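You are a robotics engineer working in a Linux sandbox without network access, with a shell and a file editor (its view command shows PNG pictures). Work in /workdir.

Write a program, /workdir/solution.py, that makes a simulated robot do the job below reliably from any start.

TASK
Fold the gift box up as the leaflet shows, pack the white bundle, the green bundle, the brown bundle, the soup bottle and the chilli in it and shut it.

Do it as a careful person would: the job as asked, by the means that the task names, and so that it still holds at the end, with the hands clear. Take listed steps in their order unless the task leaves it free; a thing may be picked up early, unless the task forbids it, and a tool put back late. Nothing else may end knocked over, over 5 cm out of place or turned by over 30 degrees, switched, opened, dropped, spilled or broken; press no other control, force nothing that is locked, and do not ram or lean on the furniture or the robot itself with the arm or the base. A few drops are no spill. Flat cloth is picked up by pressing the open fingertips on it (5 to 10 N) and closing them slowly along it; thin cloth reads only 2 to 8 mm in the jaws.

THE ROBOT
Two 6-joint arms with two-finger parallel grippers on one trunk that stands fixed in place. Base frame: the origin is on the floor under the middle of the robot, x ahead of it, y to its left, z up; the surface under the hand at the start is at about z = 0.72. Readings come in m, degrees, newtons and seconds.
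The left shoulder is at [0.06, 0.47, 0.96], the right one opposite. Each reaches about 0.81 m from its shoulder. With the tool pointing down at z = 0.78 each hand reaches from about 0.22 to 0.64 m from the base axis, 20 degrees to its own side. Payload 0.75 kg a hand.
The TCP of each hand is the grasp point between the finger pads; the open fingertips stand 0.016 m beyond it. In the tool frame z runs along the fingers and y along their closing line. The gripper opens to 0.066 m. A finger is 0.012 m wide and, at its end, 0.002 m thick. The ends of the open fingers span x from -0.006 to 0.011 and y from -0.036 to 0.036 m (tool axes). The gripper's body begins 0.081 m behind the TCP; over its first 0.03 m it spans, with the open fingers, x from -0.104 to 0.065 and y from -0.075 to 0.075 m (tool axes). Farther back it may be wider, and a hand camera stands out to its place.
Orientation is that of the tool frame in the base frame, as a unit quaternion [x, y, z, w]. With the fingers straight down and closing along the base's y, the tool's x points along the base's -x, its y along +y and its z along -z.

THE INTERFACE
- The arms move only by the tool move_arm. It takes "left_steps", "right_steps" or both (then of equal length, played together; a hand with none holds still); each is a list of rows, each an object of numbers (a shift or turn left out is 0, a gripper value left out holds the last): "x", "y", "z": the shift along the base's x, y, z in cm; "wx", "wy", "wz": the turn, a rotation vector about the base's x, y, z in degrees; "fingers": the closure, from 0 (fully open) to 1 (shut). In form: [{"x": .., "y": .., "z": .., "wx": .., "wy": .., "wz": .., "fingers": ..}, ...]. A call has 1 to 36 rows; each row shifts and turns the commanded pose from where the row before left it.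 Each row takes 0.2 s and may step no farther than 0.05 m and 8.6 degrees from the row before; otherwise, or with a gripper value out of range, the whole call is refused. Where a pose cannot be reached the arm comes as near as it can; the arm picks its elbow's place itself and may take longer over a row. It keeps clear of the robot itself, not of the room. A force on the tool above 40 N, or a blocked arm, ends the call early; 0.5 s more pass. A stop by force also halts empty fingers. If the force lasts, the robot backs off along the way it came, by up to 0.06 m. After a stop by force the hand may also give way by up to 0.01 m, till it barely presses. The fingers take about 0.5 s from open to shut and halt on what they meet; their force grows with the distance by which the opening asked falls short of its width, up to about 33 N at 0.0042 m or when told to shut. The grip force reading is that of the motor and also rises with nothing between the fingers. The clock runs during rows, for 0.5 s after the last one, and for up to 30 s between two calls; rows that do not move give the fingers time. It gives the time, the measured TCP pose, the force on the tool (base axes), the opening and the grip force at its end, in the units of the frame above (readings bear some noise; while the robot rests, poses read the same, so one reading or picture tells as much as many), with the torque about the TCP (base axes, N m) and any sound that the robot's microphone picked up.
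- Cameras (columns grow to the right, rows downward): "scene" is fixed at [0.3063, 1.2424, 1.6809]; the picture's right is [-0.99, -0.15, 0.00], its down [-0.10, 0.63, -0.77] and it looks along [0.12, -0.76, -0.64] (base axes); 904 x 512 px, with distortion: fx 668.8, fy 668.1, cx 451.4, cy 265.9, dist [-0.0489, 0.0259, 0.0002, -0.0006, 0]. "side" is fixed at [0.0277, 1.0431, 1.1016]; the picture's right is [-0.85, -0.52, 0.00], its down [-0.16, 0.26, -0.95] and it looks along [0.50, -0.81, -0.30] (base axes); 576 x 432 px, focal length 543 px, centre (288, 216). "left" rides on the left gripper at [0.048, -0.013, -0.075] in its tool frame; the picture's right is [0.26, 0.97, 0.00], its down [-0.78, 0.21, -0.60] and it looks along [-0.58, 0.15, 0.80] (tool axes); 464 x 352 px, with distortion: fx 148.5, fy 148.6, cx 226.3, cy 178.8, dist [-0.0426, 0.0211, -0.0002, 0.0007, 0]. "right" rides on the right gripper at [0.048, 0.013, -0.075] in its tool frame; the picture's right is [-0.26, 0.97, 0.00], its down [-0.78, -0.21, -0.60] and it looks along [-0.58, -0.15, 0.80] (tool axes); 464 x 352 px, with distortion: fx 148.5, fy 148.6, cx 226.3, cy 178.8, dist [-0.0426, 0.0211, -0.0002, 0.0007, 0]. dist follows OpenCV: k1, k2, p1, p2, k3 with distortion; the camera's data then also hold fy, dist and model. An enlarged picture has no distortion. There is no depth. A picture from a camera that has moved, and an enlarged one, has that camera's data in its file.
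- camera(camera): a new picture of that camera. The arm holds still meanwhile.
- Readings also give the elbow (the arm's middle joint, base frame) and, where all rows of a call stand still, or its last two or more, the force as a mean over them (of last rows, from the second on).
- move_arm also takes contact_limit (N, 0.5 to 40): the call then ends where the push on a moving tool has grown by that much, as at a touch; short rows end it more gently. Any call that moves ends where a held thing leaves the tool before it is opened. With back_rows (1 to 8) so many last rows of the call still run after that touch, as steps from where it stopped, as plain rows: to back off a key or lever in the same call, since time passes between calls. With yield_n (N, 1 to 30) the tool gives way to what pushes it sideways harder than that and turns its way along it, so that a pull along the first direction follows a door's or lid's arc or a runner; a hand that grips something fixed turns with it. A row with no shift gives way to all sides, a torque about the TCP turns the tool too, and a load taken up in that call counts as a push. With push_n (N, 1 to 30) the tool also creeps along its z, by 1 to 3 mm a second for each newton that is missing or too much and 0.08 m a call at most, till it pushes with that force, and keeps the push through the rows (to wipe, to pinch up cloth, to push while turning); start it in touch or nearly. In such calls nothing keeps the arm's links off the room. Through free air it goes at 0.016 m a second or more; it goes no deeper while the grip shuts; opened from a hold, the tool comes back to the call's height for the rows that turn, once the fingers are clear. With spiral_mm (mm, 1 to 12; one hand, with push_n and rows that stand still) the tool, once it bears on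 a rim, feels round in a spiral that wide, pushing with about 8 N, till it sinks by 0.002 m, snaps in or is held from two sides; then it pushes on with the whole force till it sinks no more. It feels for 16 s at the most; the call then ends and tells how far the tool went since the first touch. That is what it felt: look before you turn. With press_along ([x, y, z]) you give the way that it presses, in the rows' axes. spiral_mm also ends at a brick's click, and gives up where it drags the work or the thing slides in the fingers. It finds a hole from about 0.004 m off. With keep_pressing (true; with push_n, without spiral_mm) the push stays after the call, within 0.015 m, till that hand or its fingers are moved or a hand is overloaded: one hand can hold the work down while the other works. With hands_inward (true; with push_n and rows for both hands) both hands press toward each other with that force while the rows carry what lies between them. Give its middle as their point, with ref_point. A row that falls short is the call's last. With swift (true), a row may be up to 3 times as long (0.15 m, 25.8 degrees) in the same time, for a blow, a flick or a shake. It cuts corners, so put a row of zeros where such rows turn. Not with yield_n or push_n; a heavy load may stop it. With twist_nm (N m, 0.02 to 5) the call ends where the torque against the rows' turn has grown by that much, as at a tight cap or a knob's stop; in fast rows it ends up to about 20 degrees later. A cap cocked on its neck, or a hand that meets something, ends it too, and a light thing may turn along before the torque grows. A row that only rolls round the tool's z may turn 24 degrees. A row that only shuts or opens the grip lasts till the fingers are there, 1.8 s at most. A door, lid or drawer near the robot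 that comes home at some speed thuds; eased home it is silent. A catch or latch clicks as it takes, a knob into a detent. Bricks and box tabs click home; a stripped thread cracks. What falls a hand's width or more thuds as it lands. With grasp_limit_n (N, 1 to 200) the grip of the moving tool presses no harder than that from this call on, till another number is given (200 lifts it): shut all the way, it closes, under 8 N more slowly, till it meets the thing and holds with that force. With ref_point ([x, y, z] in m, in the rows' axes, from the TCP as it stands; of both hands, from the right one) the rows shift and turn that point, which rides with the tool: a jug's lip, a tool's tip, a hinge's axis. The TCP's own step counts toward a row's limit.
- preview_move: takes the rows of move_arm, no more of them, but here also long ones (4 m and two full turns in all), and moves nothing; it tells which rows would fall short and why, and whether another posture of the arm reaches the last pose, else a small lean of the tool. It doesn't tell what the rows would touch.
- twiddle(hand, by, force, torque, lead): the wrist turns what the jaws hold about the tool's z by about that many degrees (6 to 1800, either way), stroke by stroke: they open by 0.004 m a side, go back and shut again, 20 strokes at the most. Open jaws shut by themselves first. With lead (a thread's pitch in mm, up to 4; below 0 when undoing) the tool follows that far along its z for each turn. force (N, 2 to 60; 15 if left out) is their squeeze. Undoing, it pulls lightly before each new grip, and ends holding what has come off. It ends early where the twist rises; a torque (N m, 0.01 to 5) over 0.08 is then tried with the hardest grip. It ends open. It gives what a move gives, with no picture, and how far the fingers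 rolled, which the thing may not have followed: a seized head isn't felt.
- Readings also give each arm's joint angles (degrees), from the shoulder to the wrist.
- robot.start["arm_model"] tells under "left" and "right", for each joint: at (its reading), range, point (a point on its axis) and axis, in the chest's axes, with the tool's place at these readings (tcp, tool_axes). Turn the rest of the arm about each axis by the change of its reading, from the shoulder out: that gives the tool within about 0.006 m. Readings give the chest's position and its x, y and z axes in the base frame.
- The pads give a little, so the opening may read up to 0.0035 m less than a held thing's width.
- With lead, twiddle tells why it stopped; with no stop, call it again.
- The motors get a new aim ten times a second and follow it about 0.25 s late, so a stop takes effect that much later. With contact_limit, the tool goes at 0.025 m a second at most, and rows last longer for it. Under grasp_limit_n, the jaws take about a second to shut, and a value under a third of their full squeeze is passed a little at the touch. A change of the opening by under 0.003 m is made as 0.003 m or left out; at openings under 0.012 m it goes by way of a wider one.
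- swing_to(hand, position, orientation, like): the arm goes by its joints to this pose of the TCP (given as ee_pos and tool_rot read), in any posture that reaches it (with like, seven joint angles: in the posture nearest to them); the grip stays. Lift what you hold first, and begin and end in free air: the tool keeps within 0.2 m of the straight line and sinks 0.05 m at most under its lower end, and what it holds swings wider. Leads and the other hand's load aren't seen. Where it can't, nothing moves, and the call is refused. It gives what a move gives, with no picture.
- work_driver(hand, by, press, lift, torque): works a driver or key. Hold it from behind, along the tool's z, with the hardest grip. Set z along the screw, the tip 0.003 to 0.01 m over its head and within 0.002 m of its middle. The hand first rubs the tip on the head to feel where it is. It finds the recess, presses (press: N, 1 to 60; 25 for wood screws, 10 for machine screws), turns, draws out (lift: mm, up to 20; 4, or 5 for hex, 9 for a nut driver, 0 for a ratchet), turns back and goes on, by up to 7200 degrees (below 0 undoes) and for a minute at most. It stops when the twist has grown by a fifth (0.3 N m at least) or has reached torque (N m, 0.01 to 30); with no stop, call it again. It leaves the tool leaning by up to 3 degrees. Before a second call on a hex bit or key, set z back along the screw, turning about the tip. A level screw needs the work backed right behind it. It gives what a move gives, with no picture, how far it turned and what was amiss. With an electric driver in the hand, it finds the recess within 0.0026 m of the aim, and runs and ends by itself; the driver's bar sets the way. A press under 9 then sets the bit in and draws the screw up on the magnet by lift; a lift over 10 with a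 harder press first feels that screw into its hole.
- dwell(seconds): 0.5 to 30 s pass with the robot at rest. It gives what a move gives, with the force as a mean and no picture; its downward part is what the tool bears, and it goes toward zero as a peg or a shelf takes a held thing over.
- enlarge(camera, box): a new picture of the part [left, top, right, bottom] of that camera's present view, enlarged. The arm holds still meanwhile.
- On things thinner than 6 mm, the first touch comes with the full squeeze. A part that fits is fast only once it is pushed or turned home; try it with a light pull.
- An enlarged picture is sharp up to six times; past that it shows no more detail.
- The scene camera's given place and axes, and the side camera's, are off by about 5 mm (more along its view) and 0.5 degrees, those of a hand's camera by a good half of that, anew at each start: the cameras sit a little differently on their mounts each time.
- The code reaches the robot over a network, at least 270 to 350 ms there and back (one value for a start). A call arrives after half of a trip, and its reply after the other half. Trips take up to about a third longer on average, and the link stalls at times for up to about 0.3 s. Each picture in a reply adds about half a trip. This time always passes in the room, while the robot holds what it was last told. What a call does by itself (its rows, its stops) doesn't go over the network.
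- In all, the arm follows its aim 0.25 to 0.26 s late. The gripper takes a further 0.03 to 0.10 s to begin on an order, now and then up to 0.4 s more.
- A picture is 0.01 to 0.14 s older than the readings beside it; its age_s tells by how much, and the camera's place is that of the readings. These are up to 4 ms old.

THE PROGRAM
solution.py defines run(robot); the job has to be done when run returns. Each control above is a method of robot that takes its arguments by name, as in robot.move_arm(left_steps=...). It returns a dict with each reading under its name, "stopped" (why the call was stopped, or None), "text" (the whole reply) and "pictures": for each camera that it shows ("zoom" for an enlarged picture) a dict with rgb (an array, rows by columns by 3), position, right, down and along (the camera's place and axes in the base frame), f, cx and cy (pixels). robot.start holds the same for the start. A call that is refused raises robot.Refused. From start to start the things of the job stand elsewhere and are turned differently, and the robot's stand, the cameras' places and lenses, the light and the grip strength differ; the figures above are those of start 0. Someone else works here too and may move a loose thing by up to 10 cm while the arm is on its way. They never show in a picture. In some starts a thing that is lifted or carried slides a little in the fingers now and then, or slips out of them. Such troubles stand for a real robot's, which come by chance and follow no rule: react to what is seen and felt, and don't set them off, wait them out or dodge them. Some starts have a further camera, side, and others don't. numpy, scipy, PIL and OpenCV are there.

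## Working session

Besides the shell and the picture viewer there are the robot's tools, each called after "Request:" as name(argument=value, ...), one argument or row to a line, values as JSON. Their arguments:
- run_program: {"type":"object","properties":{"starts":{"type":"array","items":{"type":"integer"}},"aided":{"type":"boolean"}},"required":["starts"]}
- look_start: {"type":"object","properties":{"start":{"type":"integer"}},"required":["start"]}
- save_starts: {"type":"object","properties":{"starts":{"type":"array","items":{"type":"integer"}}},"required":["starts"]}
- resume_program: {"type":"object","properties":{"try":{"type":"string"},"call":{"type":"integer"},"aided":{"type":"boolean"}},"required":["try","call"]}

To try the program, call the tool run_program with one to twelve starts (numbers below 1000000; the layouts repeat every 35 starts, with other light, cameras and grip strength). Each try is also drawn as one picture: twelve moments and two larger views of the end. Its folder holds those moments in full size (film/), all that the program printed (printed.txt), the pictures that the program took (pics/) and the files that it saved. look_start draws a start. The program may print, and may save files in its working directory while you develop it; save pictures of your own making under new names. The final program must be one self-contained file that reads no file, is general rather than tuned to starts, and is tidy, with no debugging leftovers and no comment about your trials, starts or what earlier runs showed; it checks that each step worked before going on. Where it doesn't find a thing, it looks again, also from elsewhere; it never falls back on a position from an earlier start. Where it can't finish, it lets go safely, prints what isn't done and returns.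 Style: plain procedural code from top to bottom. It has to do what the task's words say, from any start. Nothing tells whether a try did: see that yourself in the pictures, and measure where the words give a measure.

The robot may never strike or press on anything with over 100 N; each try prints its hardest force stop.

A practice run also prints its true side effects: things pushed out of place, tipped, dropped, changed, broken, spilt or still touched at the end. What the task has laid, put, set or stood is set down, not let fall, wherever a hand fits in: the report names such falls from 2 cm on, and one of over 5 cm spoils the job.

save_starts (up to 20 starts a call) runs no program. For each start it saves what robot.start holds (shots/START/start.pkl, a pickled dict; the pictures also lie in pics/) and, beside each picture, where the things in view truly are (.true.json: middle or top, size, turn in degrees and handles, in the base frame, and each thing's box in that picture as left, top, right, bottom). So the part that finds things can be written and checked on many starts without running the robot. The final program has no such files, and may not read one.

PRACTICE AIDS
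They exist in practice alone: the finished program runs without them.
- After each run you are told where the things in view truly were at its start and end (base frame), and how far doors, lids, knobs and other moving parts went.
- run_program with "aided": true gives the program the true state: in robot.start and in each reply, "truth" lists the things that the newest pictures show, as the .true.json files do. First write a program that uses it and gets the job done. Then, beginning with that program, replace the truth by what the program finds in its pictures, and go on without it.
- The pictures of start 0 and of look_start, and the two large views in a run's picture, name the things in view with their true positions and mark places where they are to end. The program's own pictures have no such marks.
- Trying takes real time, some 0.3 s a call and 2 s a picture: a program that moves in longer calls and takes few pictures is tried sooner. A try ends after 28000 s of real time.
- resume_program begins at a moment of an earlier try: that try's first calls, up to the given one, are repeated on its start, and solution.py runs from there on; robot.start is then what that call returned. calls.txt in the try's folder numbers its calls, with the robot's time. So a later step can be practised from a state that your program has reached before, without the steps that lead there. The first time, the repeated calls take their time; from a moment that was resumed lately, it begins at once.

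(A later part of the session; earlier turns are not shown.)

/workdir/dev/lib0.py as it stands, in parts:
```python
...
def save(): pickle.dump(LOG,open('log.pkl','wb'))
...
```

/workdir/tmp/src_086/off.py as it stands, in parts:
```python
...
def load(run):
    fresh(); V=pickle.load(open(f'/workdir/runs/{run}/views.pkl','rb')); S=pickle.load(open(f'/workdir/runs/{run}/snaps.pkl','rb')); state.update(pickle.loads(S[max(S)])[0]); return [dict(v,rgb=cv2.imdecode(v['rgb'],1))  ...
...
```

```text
truly, at the start (base frame, m): gift box middle [0.366, 0.159, 0.721], turned 23.0 degrees; white bundle middle [0.544, -0.19, 0.73], turned 97.0 degrees; gift box inside top [0.365, 0.16, 0.723], turned 23.0 degrees; green bundle middle [0.352, -0.168, 0.73], turned -40.0 degrees; brown bundle middle [0.381, -0.38, 0.73], turned 87.0 degrees; soup bottle middle [0.466, -0.219, 0.732], turned -100.0 degrees; chilli middle [0.521, -0.347, 0.733], turned -7.0 degrees; gift box left front ear middle [0.291, 0.01, 0.721], turned to -0.0 degrees (shut 90.0, open 0.0); gift box left side middle [0.248, 0.108, 0.721], turned to 0.0 degrees (shut 90.0, open 0.0); gift box front wall middle [0.409, 0.059, 0.721], turned to -0.0 degrees (shut 90.0, open 0.0); gift box wall top middle [0.42, 0.032, 0.721], turned to -0.0 degrees (shut 90.0, open 0.0); gift box inner wall middle [0.432, 0.005, 0.721], turned to -0.0 degrees (shut 90.0, open 0.0); gift box left back ear middle [0.206, 0.207, 0.721], turned to 0.0 degrees (shut 90.0, open 0.0); gift box back wall middle [0.323, 0.258, 0.721], turned to -0.0 degrees (shut 90.0, open 0.0); gift box right front ear middle [0.526, 0.11, 0.721], turned to -0.0 degrees (shut 90.0, open 0.0); gift box right side middle [0.484, 0.209, 0.721], turned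 to 0.0 degrees (shut 90.0, open 0.0)
truly, at the end (base frame, m): gift box middle [0.406, -0.053, 0.721], turned 1.0 degrees; white bundle middle [0.406, -0.101, 0.733], turned -179.0 degrees; gift box inside top [0.406, -0.051, 0.723], turned 1.0 degrees; green bundle middle [0.406, -0.07, 0.733], turned 1.0 degrees; brown bundle middle [0.404, -0.04, 0.733], turned 1.0 degrees; soup bottle middle [0.433, -0.004, 0.735], turned 1.0 degrees; chilli middle [0.353, -0.004, 0.736], turned 57.0 degrees; gift box wall top middle [0.408, -0.131, 0.775], turned to 89.2 degrees (shut 90.0, open 0.0); gift box left front ear middle [0.335, -0.133, 0.748], turned to 89.6 degrees (shut 90.0, open 0.0); gift box front wall middle [0.408, -0.135, 0.748], turned to 89.5 degrees (shut 90.0, open 0.0); gift box inner wall middle [0.408, -0.127, 0.749], turned to 90.0 degrees (shut 90.0, open 0.0); gift box lid flap middle [0.407, -0.123, 0.746], turned to 85.8 degrees (shut 90.0, open 0.0); gift box right front ear middle [0.48, -0.129, 0.748], turned to 89.6 degrees (shut 90.0, open 0.0); gift box lid middle [0.406, -0.046, 0.771], turned to 94.1 degrees (shut 90.0, open 0.0); gift box left side middle [0.304, -0.055, 0.748], turned to 89.6 degrees (shut 90.0, open 0.0); gift box left lid wing middle [0.31, -0.051, 0.751], turned to 92.7 degrees (shut 90.0, open 0.0)
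truly, parts that move: gift box left front ear turns from 90 (shut) to 0 (open) degrees: -0 at the start, -59.2 to 156.7 on the way, 89.6 at the end; gift box left side turns from 90 (shut) to 0 (open) degrees: 0 at the start, 0 to 154.9 on the way, 89.6 at the end; gift box front wall turns from 90 (shut) to 0 (open) degrees: -0 at the start, -0.1 to 90.5 on the way, 89.5 at the end; gift box wall top turns from 90 (shut) to 0 (open) degrees: -0 at the start, -0.5 to 97.7 on the way, 89.2 at the end; gift box inner wall turns from 90 (shut) to 0 (open) degrees: -0 at the start, -0 to 109.3 on the way, 90 at the end; gift box left back ear turns from 90 (shut) to 0 (open) degrees: 0 at the start, -59.2 to 157.7 on the way, 89.5 at the end; gift box back wall turns from 90 (shut) to 0 (open) degrees: -0 at the start, -1.2 to 90.5 on the way, 88.3 at the end; gift box right front ear turns from 90 (shut) to 0 (open) degrees: -0 at the start, -76.7 to 154.7 on the way, 89.6 at the end
The box is folded, packed and shut.

start 4703: the program ran to its end; ended at 1926 s after 819 calls; force stops 0; side effects: none; picture: runs/087_start4703/film.png
truly, at the start (base frame, m): gift box middle [0.381, 0.266, 0.721], turned 14.0 degrees; white bundle middle [0.307, -0.016, 0.73], turned 3.0 degrees; gift box inside top [0.381, 0.268, 0.723], turned 14.0 degrees; green bundle middle [0.351, -0.13, 0.73], turned 13.0 degrees; brown bundle middle [0.518, -0.241, 0.73], turned 20.0 degrees; soup bottle middle [0.581, -0.023, 0.732], turned -36.0 degrees; chilli middle [0.517, -0.121, 0.733], turned -148.0 degrees; gift box front wall middle [0.407, 0.161, 0.721], turned to -0.0 degrees (shut 90.0, open 0.0); gift box left side middle [0.257, 0.236, 0.721],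 turned to 0.0 degrees (shut 90.0, open 0.0); gift box wall top middle [0.414, 0.132, 0.721], turned to -0.0 degrees (shut 90.0, open 0.0); gift box left front ear middle [0.282, 0.132, 0.721], turned to -0.0 degrees (shut 90.0, open 0.0); gift box inner wall middle [0.421, 0.103, 0.721], turned to -0.0 degrees (shut 90.0, open 0.0); gift box back wall middle [0.356, 0.371, 0.721], turned to -0.0 degrees (shut 90.0, open 0.0); gift box right side middle [0.506, 0.296, 0.721], turned to 0.0 degrees (shut 90.0, open 0.0); gift box left back ear middle [0.232, 0.341, 0.721], turned to 0.0 degrees (shut 90.0, open 0.0); gift box right front ear middle [0.531, 0.192, 0.721], turned to -0.0 degrees (shut 90.0, open 0.0)
truly, at the end (base frame, m): gift box middle [0.405, -0.053, 0.721], turned 0.0 degrees; white bundle middle [0.405, -0.095, 0.733], turned -179.0 degrees; gift box inside top [0.405, -0.051, 0.723], turned 0.0 degrees; green bundle middle [0.406, -0.067, 0.733], turned -179.0 degrees; brown bundle middle [0.405, -0.038, 0.733], turned -180.0 degrees; soup bottle middle [0.432, -0.003, 0.735], turned 0.0 degrees; chilli middle [0.354, -0.003, 0.736], turned -120.0 degrees; gift box wall top middle [0.406, -0.131, 0.775], turned to 89.2 degrees (shut 90.0, open 0.0); gift box left front ear middle [0.333, -0.132, 0.748], turned to 89.6 degrees (shut 90.0, open 0.0); gift box front wall middle [0.406, -0.135, 0.748], turned to 89.5 degrees (shut 90.0, open 0.0); gift box inner wall middle [0.406, -0.128, 0.749], turned to 90.0 degrees (shut 90.0, open 0.0); gift box lid flap middle [0.406, -0.124, 0.746], turned to 88.0 degrees (shut 90.0, open 0.0); gift box right front ear middle [0.478, -0.131, 0.748], turned to 89.6 degrees (shut 90.0, open 0.0); gift box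 lid middle [0.405, -0.048, 0.771], turned to 92.2 degrees (shut 90.0, open 0.0); gift box left lid wing middle [0.309, -0.051, 0.751], turned to 92.3 degrees (shut 90.0, open 0.0); gift box left side middle [0.303, -0.054, 0.748], turned to 89.5 degrees (shut 90.0, open 0.0)
truly, parts that move: gift box front wall turns from 90 (shut) to 0 (open) degrees: -0 at the start, -0.1 to 90.5 on the way, 89.5 at the end; gift box left side turns from 90 (shut) to 0 (open) degrees: 0 at the start, 0 to 152.4 on the way, 89.5 at the end; gift box wall top turns from 90 (shut) to 0 (open) degrees: -0 at the start, -0.2 to 97.9 on the way, 89.2 at the end; gift box left front ear turns from 90 (shut) to 0 (open) degrees: -0 at the start, -50.7 to 156.2 on the way, 89.6 at the end; gift box inner wall turns from 90 (shut) to 0 (open) degrees: -0 at the start, -0 to 109.3 on the way, 90 at the end; gift box back wall turns from 90 (shut) to 0 (open) degrees: -0 at the start, -0.9 to 90.5 on the way, 90.3 at the end; gift box right side turns from 90 (shut) to 0 (open) degrees: 0 at the start, 0 to 160.5 on the way, 89.4 at the end; gift box left back ear turns from 90 (shut) to 0 (open) degrees: 0 at the start, -50.6 to 157.1 on the way, 89.8 at the end
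The box is folded, packed and shut.

start 5880: the program ran to its end; ended at 1967 s after 824 calls; force stops 0; side effects: none; picture: runs/087_start5880/film.png
truly, at the start (base frame, m): gift box middle [0.428, 0.296, 0.721], turned -25.0 degrees; white bundle middle [0.436, -0.002, 0.73], turned -22.0 degrees; gift box inside top [0.429, 0.297, 0.723], turned -25.0 degrees; green bundle middle [0.61, -0.14, 0.73], turned -101.0 degrees; brown bundle middle [0.433, -0.108, 0.73], turned 0.0 degrees; soup bottle middle [0.397, -0.23, 0.732], turned -173.0 degrees; chilli middle [0.51, -0.209, 0.733], turned -7.0 degrees; gift box front wall middle [0.383, 0.197, 0.721], turned to -0.0 degrees (shut 90.0, open 0.0); gift box wall top middle [0.371, 0.17, 0.721], turned to -0.0 degrees (shut 90.0, open 0.0); gift box inner wall middle [0.359, 0.143, 0.721], turned to -0.0 degrees (shut 90.0, open 0.0); gift box left front ear middle [0.267, 0.251, 0.721], turned to -0.0 degrees (shut 90.0, open 0.0); gift box right front ear middle [0.5, 0.145, 0.721], turned to -0.0 degrees (shut 90.0, open 0.0); gift box left side middle [0.312, 0.349, 0.721], turned to 0.0 degrees (shut 90.0, open 0.0); gift box right side middle [0.545, 0.242, 0.721], turned to 0.0 degrees (shut 90.0, open 0.0); gift box back wall middle [0.473, 0.394, 0.721], turned to -0.0 degrees (shut 90.0, open 0.0); gift box left back ear middle [0.357, 0.447, 0.721], turned to 0.0 degrees (shut 90.0, open 0.0)
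truly, at the end (base frame, m): gift box middle [0.402, -0.07, 0.721], turned -2.0 degrees; white bundle middle [0.406, -0.118, 0.734], turned -1.0 degrees; gift box inside top [0.402, -0.068, 0.723], turned -2.0 degrees; green bundle middle [0.399, -0.086, 0.733], turned -1.0 degrees; brown bundle middle [0.399, -0.058, 0.733], turned -3.0 degrees; soup bottle middle [0.431, -0.024, 0.735], turned -2.0 degrees; chilli middle [0.351, -0.014, 0.736], turned 54.0 degrees; gift box wall top middle [0.4, -0.148, 0.775], turned to 88.8 degrees (shut 90.0, open 0.0); gift box front wall middle [0.4, -0.152, 0.748], turned to 89.5 degrees (shut 90.0, open 0.0); gift box inner wall middle [0.4, -0.145, 0.749], turned to 90.5 degrees (shut 90.0, open 0.0); gift box left front ear middle [0.328, -0.146, 0.748], turned to 89.6 degrees (shut 90.0, open 0.0); gift box lid flap middle [0.4, -0.141, 0.748], turned to 88.3 degrees (shut 90.0, open 0.0); gift box right front ear middle [0.472, -0.15, 0.748], turned to 89.6 degrees (shut 90.0, open 0.0); gift box lid middle [0.402, -0.065, 0.773], turned to 91.8 degrees (shut 90.0, open 0.0); gift box left lid wing middle [0.306, -0.065, 0.752], turned to 91.8 degrees (shut 90.0, open 0.0); gift box left side middle [0.3, -0.067, 0.748], turned to 89.4 degrees (shut 90.0, open 0.0)
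truly, parts that move: gift box front wall turns from 90 (shut) to 0 (open) degrees: -0 at the start, -0.1 to 90.5 on the way, 89.5 at the end; gift box wall top turns from 90 (shut) to 0 (open) degrees: -0 at the start, -0.6 to 97.9 on the way, 88.8 at the end; gift box inner wall turns from 90 (shut) to 0 (open) degrees: -0 at the start, -0 to 109.9 on the way, 90.5 at the end; gift box left front ear turns from 90 (shut) to 0 (open) degrees: -0 at the start, -69.9 to 157.1 on the way, 89.6 at the end; gift box right front ear turns from 90 (shut) to 0 (open) degrees: -0 at the start, -77.3 to 154.7 on the way, 89.6 at the end; gift box left side turns from 90 (shut) to 0 (open) degrees: 0 at the start, 0 to 158.2 on the way, 89.4 at the end; gift box right side turns from 90 (shut) to 0 (open) degrees: 0 at the start, 0 to 160.6 on the way, 89.3 at the end; gift box back wall turns from 90 (shut) to 0 (open) degrees: -0 at the start, -0.3 to 90.5 on the way, 89.6 at the end
The box is folded, packed and shut.
```

View /workdir/runs/087_start34/film.png

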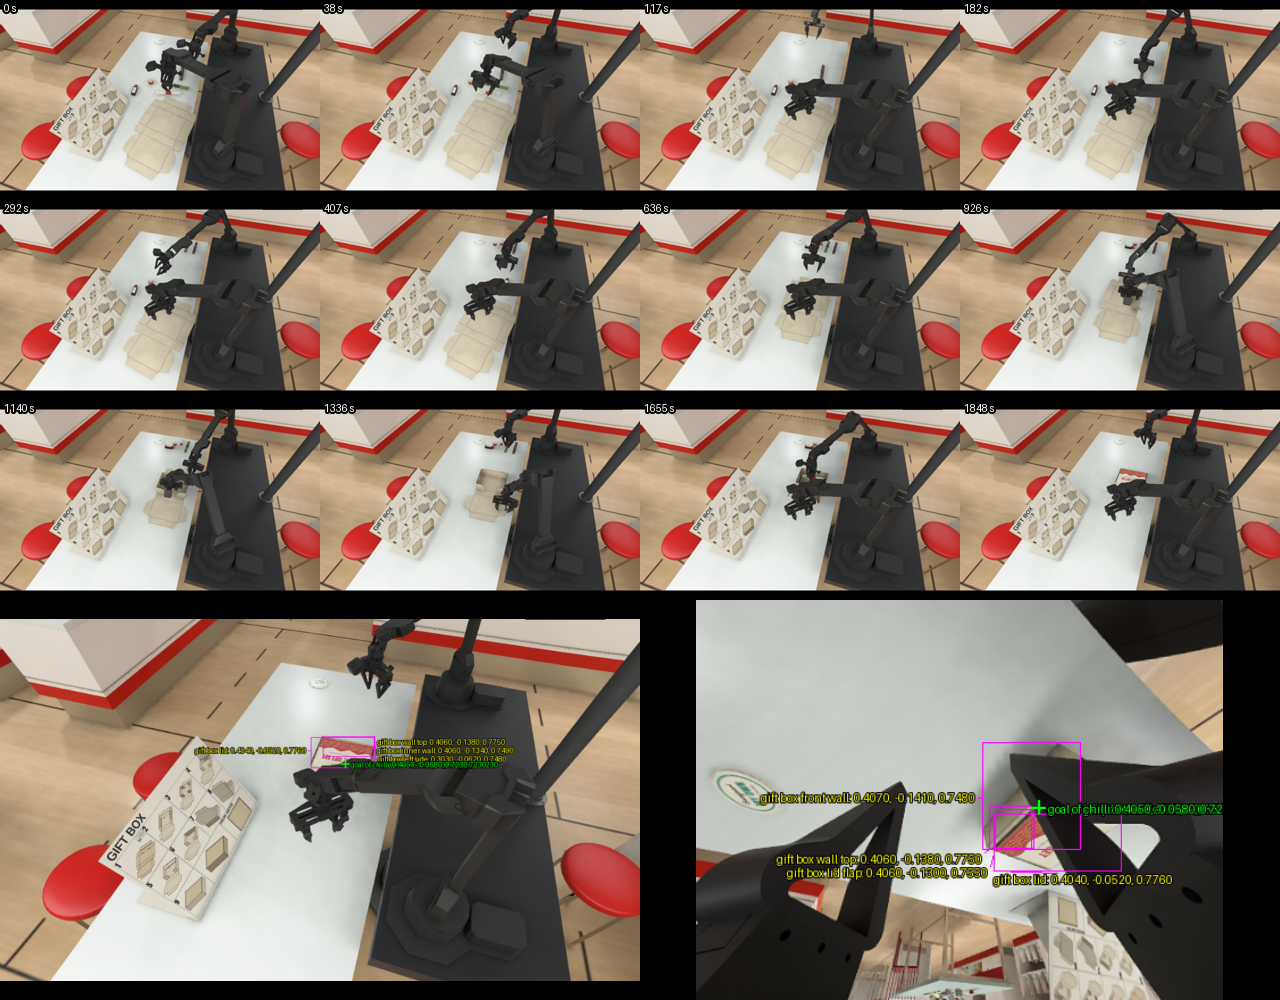

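```bash
cd /workdir; ls runs/087_start34 runs/087_start34/pics | tail -50 | tr '\n' ' '; sed -n '600,720p' runs/087_start34/calls.txt | awk '{printf "%s %s %s | ", $1,$2,substr($4,1,4)}'; cat src/x_full.py src/x_rec.py
```

```text
644_left.json 644_left.png 651_left.json 651_left.png 657_right.json 657_right.png 675_right.json 675_right.png 684_right.json 684_right.png 691_right.json 691_right.png 693_right.json 693_right.png 696_right.json 696_right.png 704_right.json 704_right.png 711_right.json 711_right.png 713_right.json 713_right.png 717_right.json 717_right.png 725_right.json 725_right.png 732_right.json 732_right.png 734_right.json 734_right.png 737_right.json 737_right.png 745_right.json 745_right.png 752_right.json 752_right.png 754_right.json 754_right.png 758_right.json 758_right.png 766_right.json 766_right.png 773_right.json 773_right.png 776_right.json 776_right.png 781_right.json 781_right.png 820_right.json 820_right.png 600 1492.2 came | 601 1494.3 move | 602 1496.2 move | 603 1497.9 move | 604 1501.5 move | 605 1503.4 move | 606 1505.9 move | 607 1509.1 move | 608 1512.4 move | 609 1515.8 move | 610 1531.7 dwel | 611 1535.8 move | 612 1537.2 move | 613 1538.9 move | 614 1543.5 move | 615 1546.2 move | 616 1552.1 move | 617 1553.5 dwel | 618 1553.8 came | 619 1556.3 move | 620 1558.0 move | 621 1559.8 move | 622 1562.5 move | 623 1564.3 move | 624 1568.8 move | 625 1570.2 dwel | 626 1570.5 came | 627 1572.9 move | 628 1574.8 move | 629 1575.8 move | 630 1577.8 move | 631 1579.6 move | 632 1581.0 dwel | 633 1581.3 came | 634 1583.2 dwel | 635 1583.5 came | 636 1591.3 move | 637 1592.8 dwel | 638 1593.1 came | 639 1595.7 move | 640 1597.3 move | 641 1599.3 move | 642 1602.1 move | 643 1604.0 move | 644 1608.7 move | 645 1610.2 dwel | 646 1610.5 came | 647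 1613.0 move | 648 1614.9 move | 649 1616.0 move | 650 1618.0 move | 651 1619.8 move | 652 1621.3 dwel | 653 1621.6 came | 654 1623.5 dwel | 655 1623.9 came | 656 1632.2 move | 657 1634.1 move | 658 1635.5 dwel | 659 1635.8 came | 660 1637.7 move | 661 1639.5 move | 662 1641.4 move | 663 1644.1 move | 664 1645.9 move | 665 1650.6 move | 666 1652.0 dwel | 667 1652.4 came | 668 1655.3 move | 669 1656.5 move | 670 1658.3 move | 671 1660.1 move | 672 1661.5 dwel | 673 1662.0 came | 674 1664.0 dwel | 675 1664.4 came | 676 1670.7 move | 677 1672.0 dwel | 678 1672.4 came | 679 1674.7 move | 680 1676.4 move | 681 1678.3 move | 682 1680.8 move | 683 1682.6 move | 684 1687.3 move | 685 1688.7 dwel | 686 1689.0 came | 687 1691.2 move | 688 1693.0 move | 689 1694.3 move | 690 1696.3 move | 691 1698.0 move | 692 1699.4 dwel | 693 1699.8 came | 694 1701.6 dwel | 695 1702.0 came | 696 1710.4 move | 697 1712.0 move | 698 1713.4 dwel | 699 1713.8 came | 700 1715.8 move | 701 1717.5 move | 702 1719.4 move | 703 1722.0 move | 704 1723.9 move | 705 1729.2 move | 706 1730.5 dwel | 707 1730.9 came | 708 1733.1 move | 709 1734.9 move | 710 1736.0 move | 711 1738.0 move | 712 1739.3 move | 713 1740.6 dwel | 714 1741.0 came | 715 1742.8 dwel | 716 1743.1 came | 717 1744.8 move | 718 1752.8 move | 719 1753.9 move | 720 1755.3 dwel | def main():
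    steps()
    wait(30)
def main():
    global play0, slide, calibrate
    REC=[]; p0=play0
    def play0(hand,path,free):
        f=sys._getframe(1); names=[]
        while f.f_code.co_name!='main':
            if f.f_code.co_name not in('play','move','work','wrapped','swing','steps','press'): names.append(f.f_code.co_name[:10]+(':'+SHORT[f.f_locals['name']] if f.f_locals.get('name') in SHORT else ''))
            f=f.f_back
        if 'rest' not in names:
            for q,_,w in path[-1:] if names[0]=='hover' else path:
                p,R=tip_pose(hand,q); REC.append((state['station'],' '.join(names[::-1]),hand,in_box_frame(p),box_frame()[0].T@R))
        p0(hand,path,free)
    def slide(st):
        state['station']=st; state['box'].update(zip(POSE,st)); A=box_frame()[0].T
        hold('left',(0,25),A@pointing(90,0,20),0); rise('left',120); hold('right',(0,-25),A@pointing(90,0,-np.interp(st[1],[50,145],[20,42])),0); rise('right',120); rest('right')
    state['rounds']=[0]
    try:
        for s in STEPS[2:]:
            if s not in(pack_things,clear_table): s()
    finally: pickle.dump(REC,open('rec.pkl','wb'))
```

```bash
cd /workdir/runs/087_start34/pics; for n in 704 717 725 732 734; do python3 -c "
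import json;d=json.load(open('${n}_right.json'));print($n,{k:v for k,v in d.items() if k in('t','position','age_s')})"; done; python3 -c "
from PIL import Image
ims=[Image.open(f'{n}_right.png').convert('RGB').resize((696,528)) for n in (704,717,725,732)]
o=Image.new('RGB',(1392,1056))
for i,m in enumerate(ims): o.paste(m,(i%2*696,i//2*528))
o.save('/workdir/tmp/v34.png')"; grep -l "left the tool" /workdir/runs/0{75,80,86}_*/out.txt | wc -l; grep -h -A2 "left the tool" /workdir/runs/0{75,80,86}_*/out.txt | cut -c1-200 | head -70
```

```text
704 {'position': [0.36, -0.0695, 0.901], 'age_s': 0.018}
717 {'position': [0.3303, -0.5104, 0.9233], 'age_s': 0.029}
725 {'position': [0.3588, -0.0401, 0.9025], 'age_s': 0.025}
732 {'position': [0.3617, -0.043, 0.9274], 'age_s': 0.029}
734 {'position': [0.3617, -0.043, 0.9274], 'age_s': 0.027}
23
578 ! ['stopped in row 6 (right hand): the held thing left the tool; the commanded pose is now the measured one']
579 roll_inne:20 R(60 -67 4.2) e(0 2 1) f(0 0 -4) w30.1 Fr89 To97 In60
580 roll_inne:22 R(56 -72 5.1) e(-4 7 2) f(-1 -2 0) w27.0 [380,-29,1,t0] To96 In64
--
508 ! ['stopped in row 6 (right hand): the held thing left the tool; the commanded pose is now the measured one']
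509 roll_inne:20 R(62 -67 5.3) e(2 1 2) f(-1 -1 -5) w30.4 In60
510 roll_inne:22 R(58 -73 6.3) e(-2 6 2) f(1 -1 -2) w27.3 [378,-18,0,t0] Fr89 To96 In64
--
523 ! ['stopped in row 6 (right hand): the held thing left the tool; the commanded pose is now the measured one']
524 roll_inne:20 R(60 -68 3.3) e(0 1 0) f(-1 -1 -3) w30.2 In60
525 roll_inne:22 R(58 -73 4.5) e(-2 6 2) f(0 -1 -1) w27.2 [388,-25,-1,t0] Fr89 To96 In64
--
704 ! ['stopped in row 10 (right hand): the held thing left the tool; the commanded pose is now the measured one']
707 aim_into_:2 see r 72/1.00 [-1.7 -1.2  0.4] NBE81/85 FBE80/84
712 look_at_t:7 spot brown bundle [-158.5 -314.    57. ] -1.70@8
--
667 ! ['stopped in row 6 (right hand): the held thing left the tool; the commanded pose is now the measured one']
668 roll_inne:20 R(62 -67 2.8) e(2 1 0) f(-1 -1 -3) w30.7 To97 In59
669 roll_inne:22 R(58 -73 3.1) e(-2 6 1) f(0 -1 -1) w27.2 [383,-20,0,t0] Fr89 To96 In64
--
514 ! ['stopped in row 7 (right hand): the held thing left the tool; the commanded pose is now the measured one']
515 roll_inne:20 R(60 -67 4.2) e(0 1 1) f(0 0 -5) w29.9 In60
516 roll_inne:22 R(57 -73 5.2) e(-3 6 2) f(0 -2 0) w27.4 [385,-29,0,t0] Fr89 To96 In64
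--
534 ! ['stopped in row 1 (right hand): the held thing left the tool; the commanded pose is now the measured one']
535 roll_inne:19 R(60 -63 15.4) e(0 1 1) f(0 0 -5) w40.3 To98 In44
536 roll_inne:19 R(61 -63 14.0) e(1 1 2) f(0 0 -6) w40.3 In45
--
477 ! ['stopped in row 7 (right hand): the held thing left the tool; the commanded pose is now the measured one']
478 roll_inne:20 R(61 -67 4.7) e(1 2 2) f(-1 -1 -4) w30.0 Fr89 In61
479 roll_inne:22 R(58 -73 5.4) e(-2 6 2) f(0 -1 -2) w27.4 [390,-26,-1,t0] To96 In64
--
497 ! ['stopped in row 7 (right hand): the held thing left the tool; the commanded pose is now the measured one']
498 roll_inne:20 R(62 -68 4.7) e(2 0 2) f(-1 0 -5) w30.7 In60
499 roll_inne:22 R(59 -73 5.1) e(-1 6 1) f(0 -1 -1) w27.4 [384,-20,1,t0] Fr89 To96 In64
--
562 ! ['stopped in row 8 (right hand): the held thing left the tool; the commanded pose is now the measured one']
563 pinch_wal:6 R(61 -68 19.4) e(1 2 3) f(0 0 -4) w27.2 To97 In56
564 pinch_wal:8 R(58 -74 19.8) e(-2 5 1) f(-1 -2 0) w22.4 [384,-23,1,t0] Fr89 In63
--
498 ! ['stopped in row 8 (right hand): the held thing left the tool; the commanded pose is now the measured one']
499 pinch_wal:6 R(61 -69 19.4) e(1 1 3) f(-1 -1 -4) w27.2 To98 In55 FS90 NS90
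500 pinch_wal:8 R(58 -75 19.9) e(-2 4 1) f(0 -1 0) w21.7 [381,-29,-1,t0] Fr89 To97 In63
--
606 ! ['stopped in row 8 (right hand): the held thing left the tool; the commanded pose is now the measured one']
607 pinch_wal:6 R(62 -69 18.6) e(2 1 3) f(0 0 -3) w27.0 Fr89 To97 In58
608 pinch_wal:8 R(59 -75 18.9) e(-1 4 1) f(0 -1 -1) w23.0 [380,-28,-1,t0] To96 In64
--
519 ! ['stopped in row 8 (right hand): the held thing left the tool; the commanded pose is now the measured one']
520 pinch_wal:6 R(61 -69 16.8) e(1 1 1) f(-1 -1 -2) w27.3 [391,-22,1,t0] To98 In57 FS90 NS90
521 pinch_wal:8 R(58 -74 16.8) e(-2 5 1) f(0 -1 0) w23.0 [389,-24,0,t0] Fr89 To96 In63
--
549 ! ['stopped in row 8 (right hand): the held thing left the tool; the commanded pose is now the measured one']
550 pinch_wal:6 R(61 -69 20.1) e(1 1 4) f(0 0 -5) w27.2 Fr89 To97 In56 FS90 FFE90 NS90
551 pinch_wal:8 R(58 -74 19.7) e(-2 5 1) f(-1 -1 0) w22.0 [388,-25,0,t0] In63
--
514 ! ['stopped in row 8 (right hand): the held thing left the tool; the commanded pose is now the measured one']
515 pinch_wal:6 R(61 -68 19.3) e(1 2 3) f(1 1 -5) w27.6 Fr90 To98 In55
516 pinch_wal:8 R(58 -74 19.0) e(-2 5 1) f(-1 -1 0) w22.0 [391,-24,0,t0] Fr89 To96 In64
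--
707 ! ['stopped in row 8 (right hand): the held thing left the tool; the commanded pose is now the measured one']
708 pinch_wal:6 R(62 -68 20.0) e(2 2 4) f(0 0 -5) w27.5 To98 In54
709 pinch_wal:8 R(59 -74 20.1) e(-1 5 1) f(-1 -1 0) w22.2 [381,-29,0,t0] To97 In61
--
482 ! ['stopped in row 8 (right hand): the held thing left the tool; the commanded pose is now the measured one']
483 pinch_wal:6 R(63 -68 18.0) e(3 2 2) f(0 0 -4) w28.7 To97 In56 FFE90
484 pinch_wal:8 R(59 -74 18.1) e(-1 5 1) f(-1 -2 0) w22.7 [379,-20,-1,t0] Fr89 In63
--
493 ! ['stopped in row 8 (right hand): the held thing left the tool; the commanded pose is now the measured one']
494 ! ['stopped in row 2 (right hand): the held thing left the tool; the commanded pose is now the measured one']
```

View /workdir/tmp/v34.png

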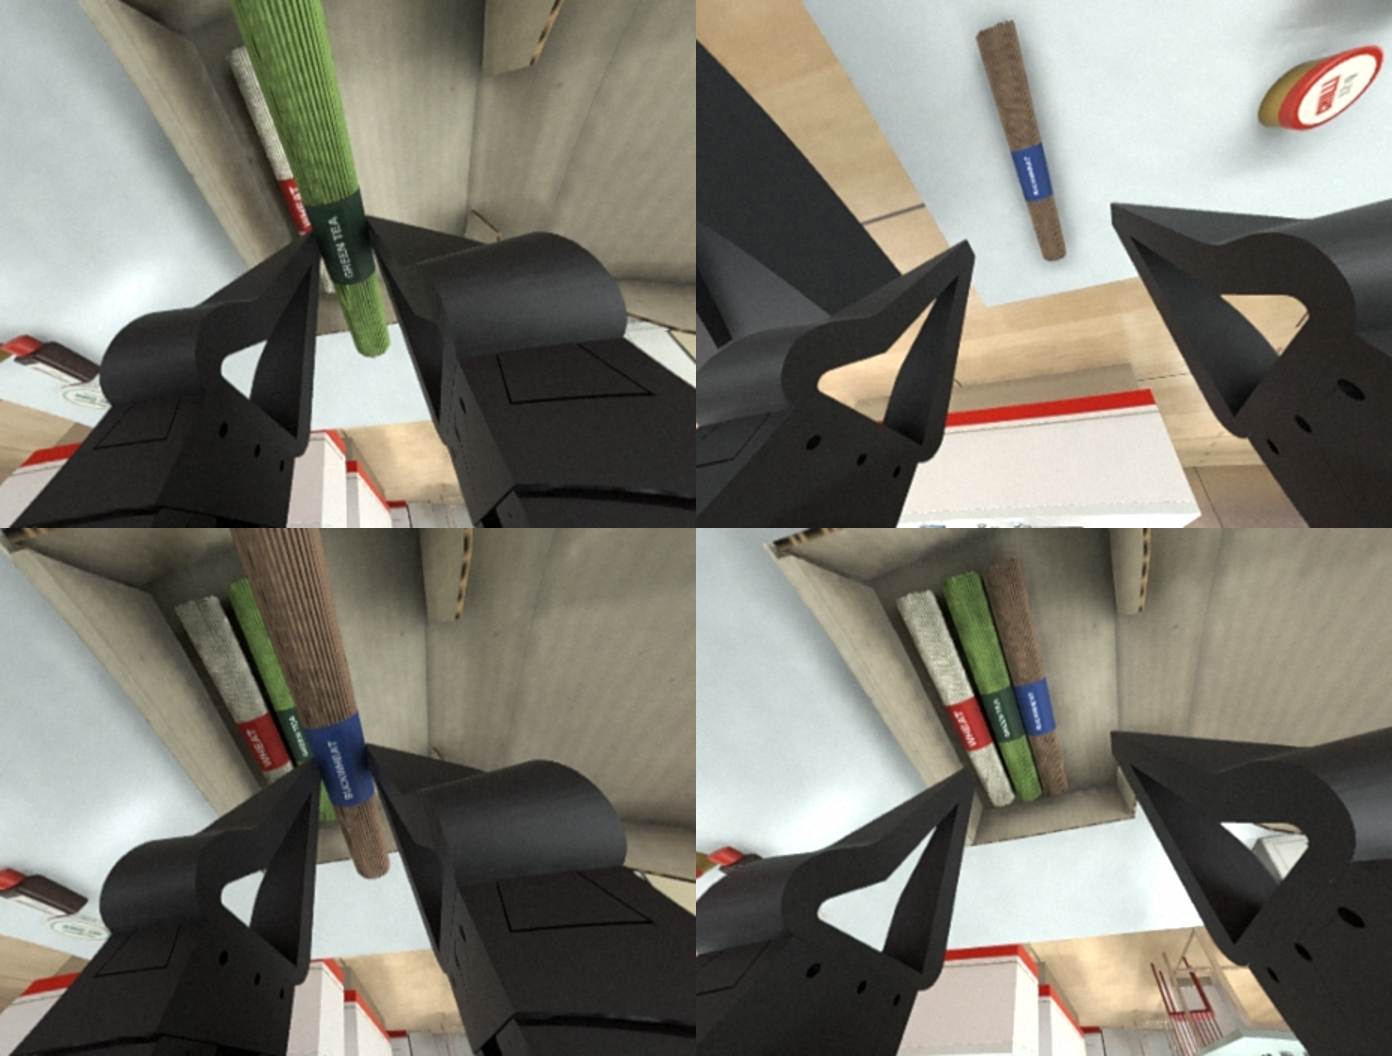

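```bash
cd /workdir; cmp solution.py tmp/final_086.py && cat > solution.py <<'E'
def run(robot):
    r = robot.start
    print([l for l in r["text"].split("\n") if not l.startswith(("left", "chest", "truth"))][:12])
    for t in r.get("truth", []):
        if t["name"] in ("brown bundle", "gift box"): print({k: t[k] for k in t if k in ("name", "centre", "yaw", "tilt", "size")})
E
```

```text
(no output)
```

Request:
resume_program(
  try="087_start34",
  call=668,
  aided=true,
)

```text
start 34: the program ran to its end; ended at 1655 s after 0 calls; force stops 0; side effects: brown bundle was let fall 4 cm into its place; picture: runs/088_start34/film.png
truly, at the start (base frame, m): gift box middle [0.347, 0.285, 0.721], turned -11.0 degrees; white bundle middle [0.398, 0.051, 0.73], turned 15.0 degrees; gift box inside top [0.347, 0.286, 0.723], turned -11.0 degrees; green bundle middle [0.356, -0.032, 0.73], turned 0.0 degrees; brown bundle middle [0.349, -0.189, 0.73], turned 96.0 degrees; soup bottle middle [0.634, 0.097, 0.732], turned -82.0 degrees; chilli middle [0.55, -0.011, 0.733], turned 46.0 degrees; gift box front wall middle [0.327, 0.178, 0.721], turned to -0.0 degrees (shut 90.0, open 0.0); gift box wall top middle [0.322, 0.149, 0.721], turned to -0.0 degrees (shut 90.0, open 0.0); gift box inner wall middle [0.316, 0.12, 0.721], turned to -0.0 degrees (shut 90.0, open 0.0); gift box right front ear middle [0.453, 0.155, 0.721], turned to -0.0 degrees (shut 90.0, open 0.0); gift box right side middle [0.473, 0.261, 0.721], turned to 0.0 degrees (shut 90.0, open 0.0); gift box left front ear middle [0.201, 0.203, 0.721], turned to -0.0 degrees (shut 90.0, open 0.0); gift box left side middle [0.221, 0.308, 0.721], turned to 0.0 degrees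 (shut 90.0, open 0.0); gift box back wall middle [0.367, 0.391, 0.721], turned to -0.0 degrees (shut 90.0, open 0.0); gift box right back ear middle [0.493, 0.367, 0.721], turned to 0.0 degrees (shut 90.0, open 0.0)
truly, at the end (base frame, m): gift box middle [0.401, -0.061, 0.721], turned 1.0 degrees; white bundle middle [0.402, -0.105, 0.733], turned -179.0 degrees; gift box inside top [0.401, -0.059, 0.723], turned 1.0 degrees; green bundle middle [0.401, -0.074, 0.733], turned -179.0 degrees; brown bundle middle [0.402, -0.047, 0.733], turned -179.0 degrees; soup bottle middle [0.53, -0.491, 0.732], turned 180.0 degrees; chilli middle [0.498, -0.554, 0.733], turned 106.0 degrees; gift box wall top middle [0.402, -0.14, 0.775], turned to 87.6 degrees (shut 90.0, open 0.0); gift box inner wall middle [0.402, -0.136, 0.749], turned to 91.6 degrees (shut 90.0, open 0.0); gift box front wall middle [0.402, -0.143, 0.748], turned to 89.5 degrees (shut 90.0, open 0.0); gift box back wall middle [0.4, 0.044, 0.735], turned to 30.6 degrees (shut 90.0, open 0.0); gift box right back ear middle [0.473, 0.021, 0.748], turned to 83.7 degrees (shut 90.0, open 0.0); gift box right side middle [0.503, -0.06, 0.748], turned to 89.0 degrees (shut 90.0, open 0.0); gift box left back ear middle [0.327, 0.019, 0.748], turned to 84.2 degrees (shut 90.0, open 0.0); gift box left side middle [0.299, -0.062, 0.748], turned to 89.3 degrees (shut 90.0, open 0.0); gift box right front ear middle [0.475, -0.138, 0.748], turned to 89.6 degrees (shut 90.0, open 0.0)
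truly, parts that move: gift box front wall turns from 90 (shut) to 0 (open) degrees: -0 at the start, -0.1 to 90.5 on the way, 89.5 at the end; gift box wall top turns from 90 (shut) to 0 (open) degrees: -0 at the start, -0.1 to 97.9 on the way, 87.6 at the end; gift box inner wall turns from 90 (shut) to 0 (open) degrees: -0 at the start, -0 to 110.5 on the way, 91.6 at the end; gift box right front ear turns from 90 (shut) to 0 (open) degrees: -0 at the start, -77.5 to 155.1 on the way, 89.6 at the end; gift box right side turns from 90 (shut) to 0 (open) degrees: 0 at the start, 0 to 160.6 on the way, 89 at the end; gift box left front ear turns from 90 (shut) to 0 (open) degrees: -0 at the start, -58.2 to 155.7 on the way, 89.6 at the end; gift box left side turns from 90 (shut) to 0 (open) degrees: 0 at the start, 0 to 154.6 on the way, 89.3 at the end; gift box back wall turns from 90 (shut) to 0 (open) degrees: -0 at the start, -0.2 to 70.3 on the way, 30.6 at the end
['t: 1655.3', 'right_ee_pos: [0.4064, -0.0556, 0.7826]', 'right_tool_rot: [0.006, 0.999, 0.014, -0.044]', 'right_contact_force: [-0.5, -1.0, 0.2]', 'right_wrist_torque: [0.02, -0.03, -0.02]', 'right_gripper_width: 0.0054', 'right_finger_force: 0.1', 'right_joint angles: [48.3, 51.5, 0.0, 61.8, 5.3, 68.9, 47.0]', 'right_elbow: [0.2409, -0.2671, 1.0998]', "right joints allow a turn about the tool's z of: [120.0, -220.0]", 'stopped in row 4 (right hand): the held thing left the tool; the commanded pose is now the measured one']
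{'name': 'gift box', 'centre': [0.401, -0.061, 0.721], 'size': [0.203, 0.163, 0.003], 'yaw': 1.0, 'tilt': 0}
{'name': 'brown bundle', 'centre': [0.402, -0.047, 0.733], 'size': [0.17, 0.024, 0.02], 'yaw': -179.0, 'tilt': 0}
```

```bash
cd /workdir; cp tmp/final_086.py solution.py; md5sum solution.py
```

```text
a3dbdc382882ea81dfc0d089c9711482  solution.py
```

```bash
cd /workdir; find . -iname "*leaf*" -not -path "./shots/*" | head; ls *.md NOTES* 2>/dev/null; ls runs | head -5; ls runs/087_start32/film; python3 -c "
from PIL import Image
import glob
rs=sorted(glob.glob('runs/087_*'))
o=Image.new('RGB',(1600,900))
for i,r in enumerate(rs):
    f=sorted(glob.glob(r+'/pics/*_right.png'),key=lambda s:int(s.split('/')[-1].split('_')[0]))[-1]
    o.paste(Image.open(f).convert('RGB').resize((400,300)),(i%4*400,i//4*300))
o.save('tmp/ends087.png'); print(rs)"
```

```text
./tmp/leaf.png
002_start0
003_start9
004_start9
005_start3
005_start7
00_0s.png
01_54s.png
02_121s.png
03_209s.png
04_330s.png
05_469s.png
06_727s.png
07_992s.png
08_1238s.png
09_1525s.png
10_1796s.png
11_2127s.png
['runs/087_start1275', 'runs/087_start2391', 'runs/087_start32', 'runs/087_start33', 'runs/087_start34', 'runs/087_start3518', 'runs/087_start422', 'runs/087_start4703', 'runs/087_start565', 'runs/087_start5880', 'runs/087_start707', 'runs/087_start849']
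```

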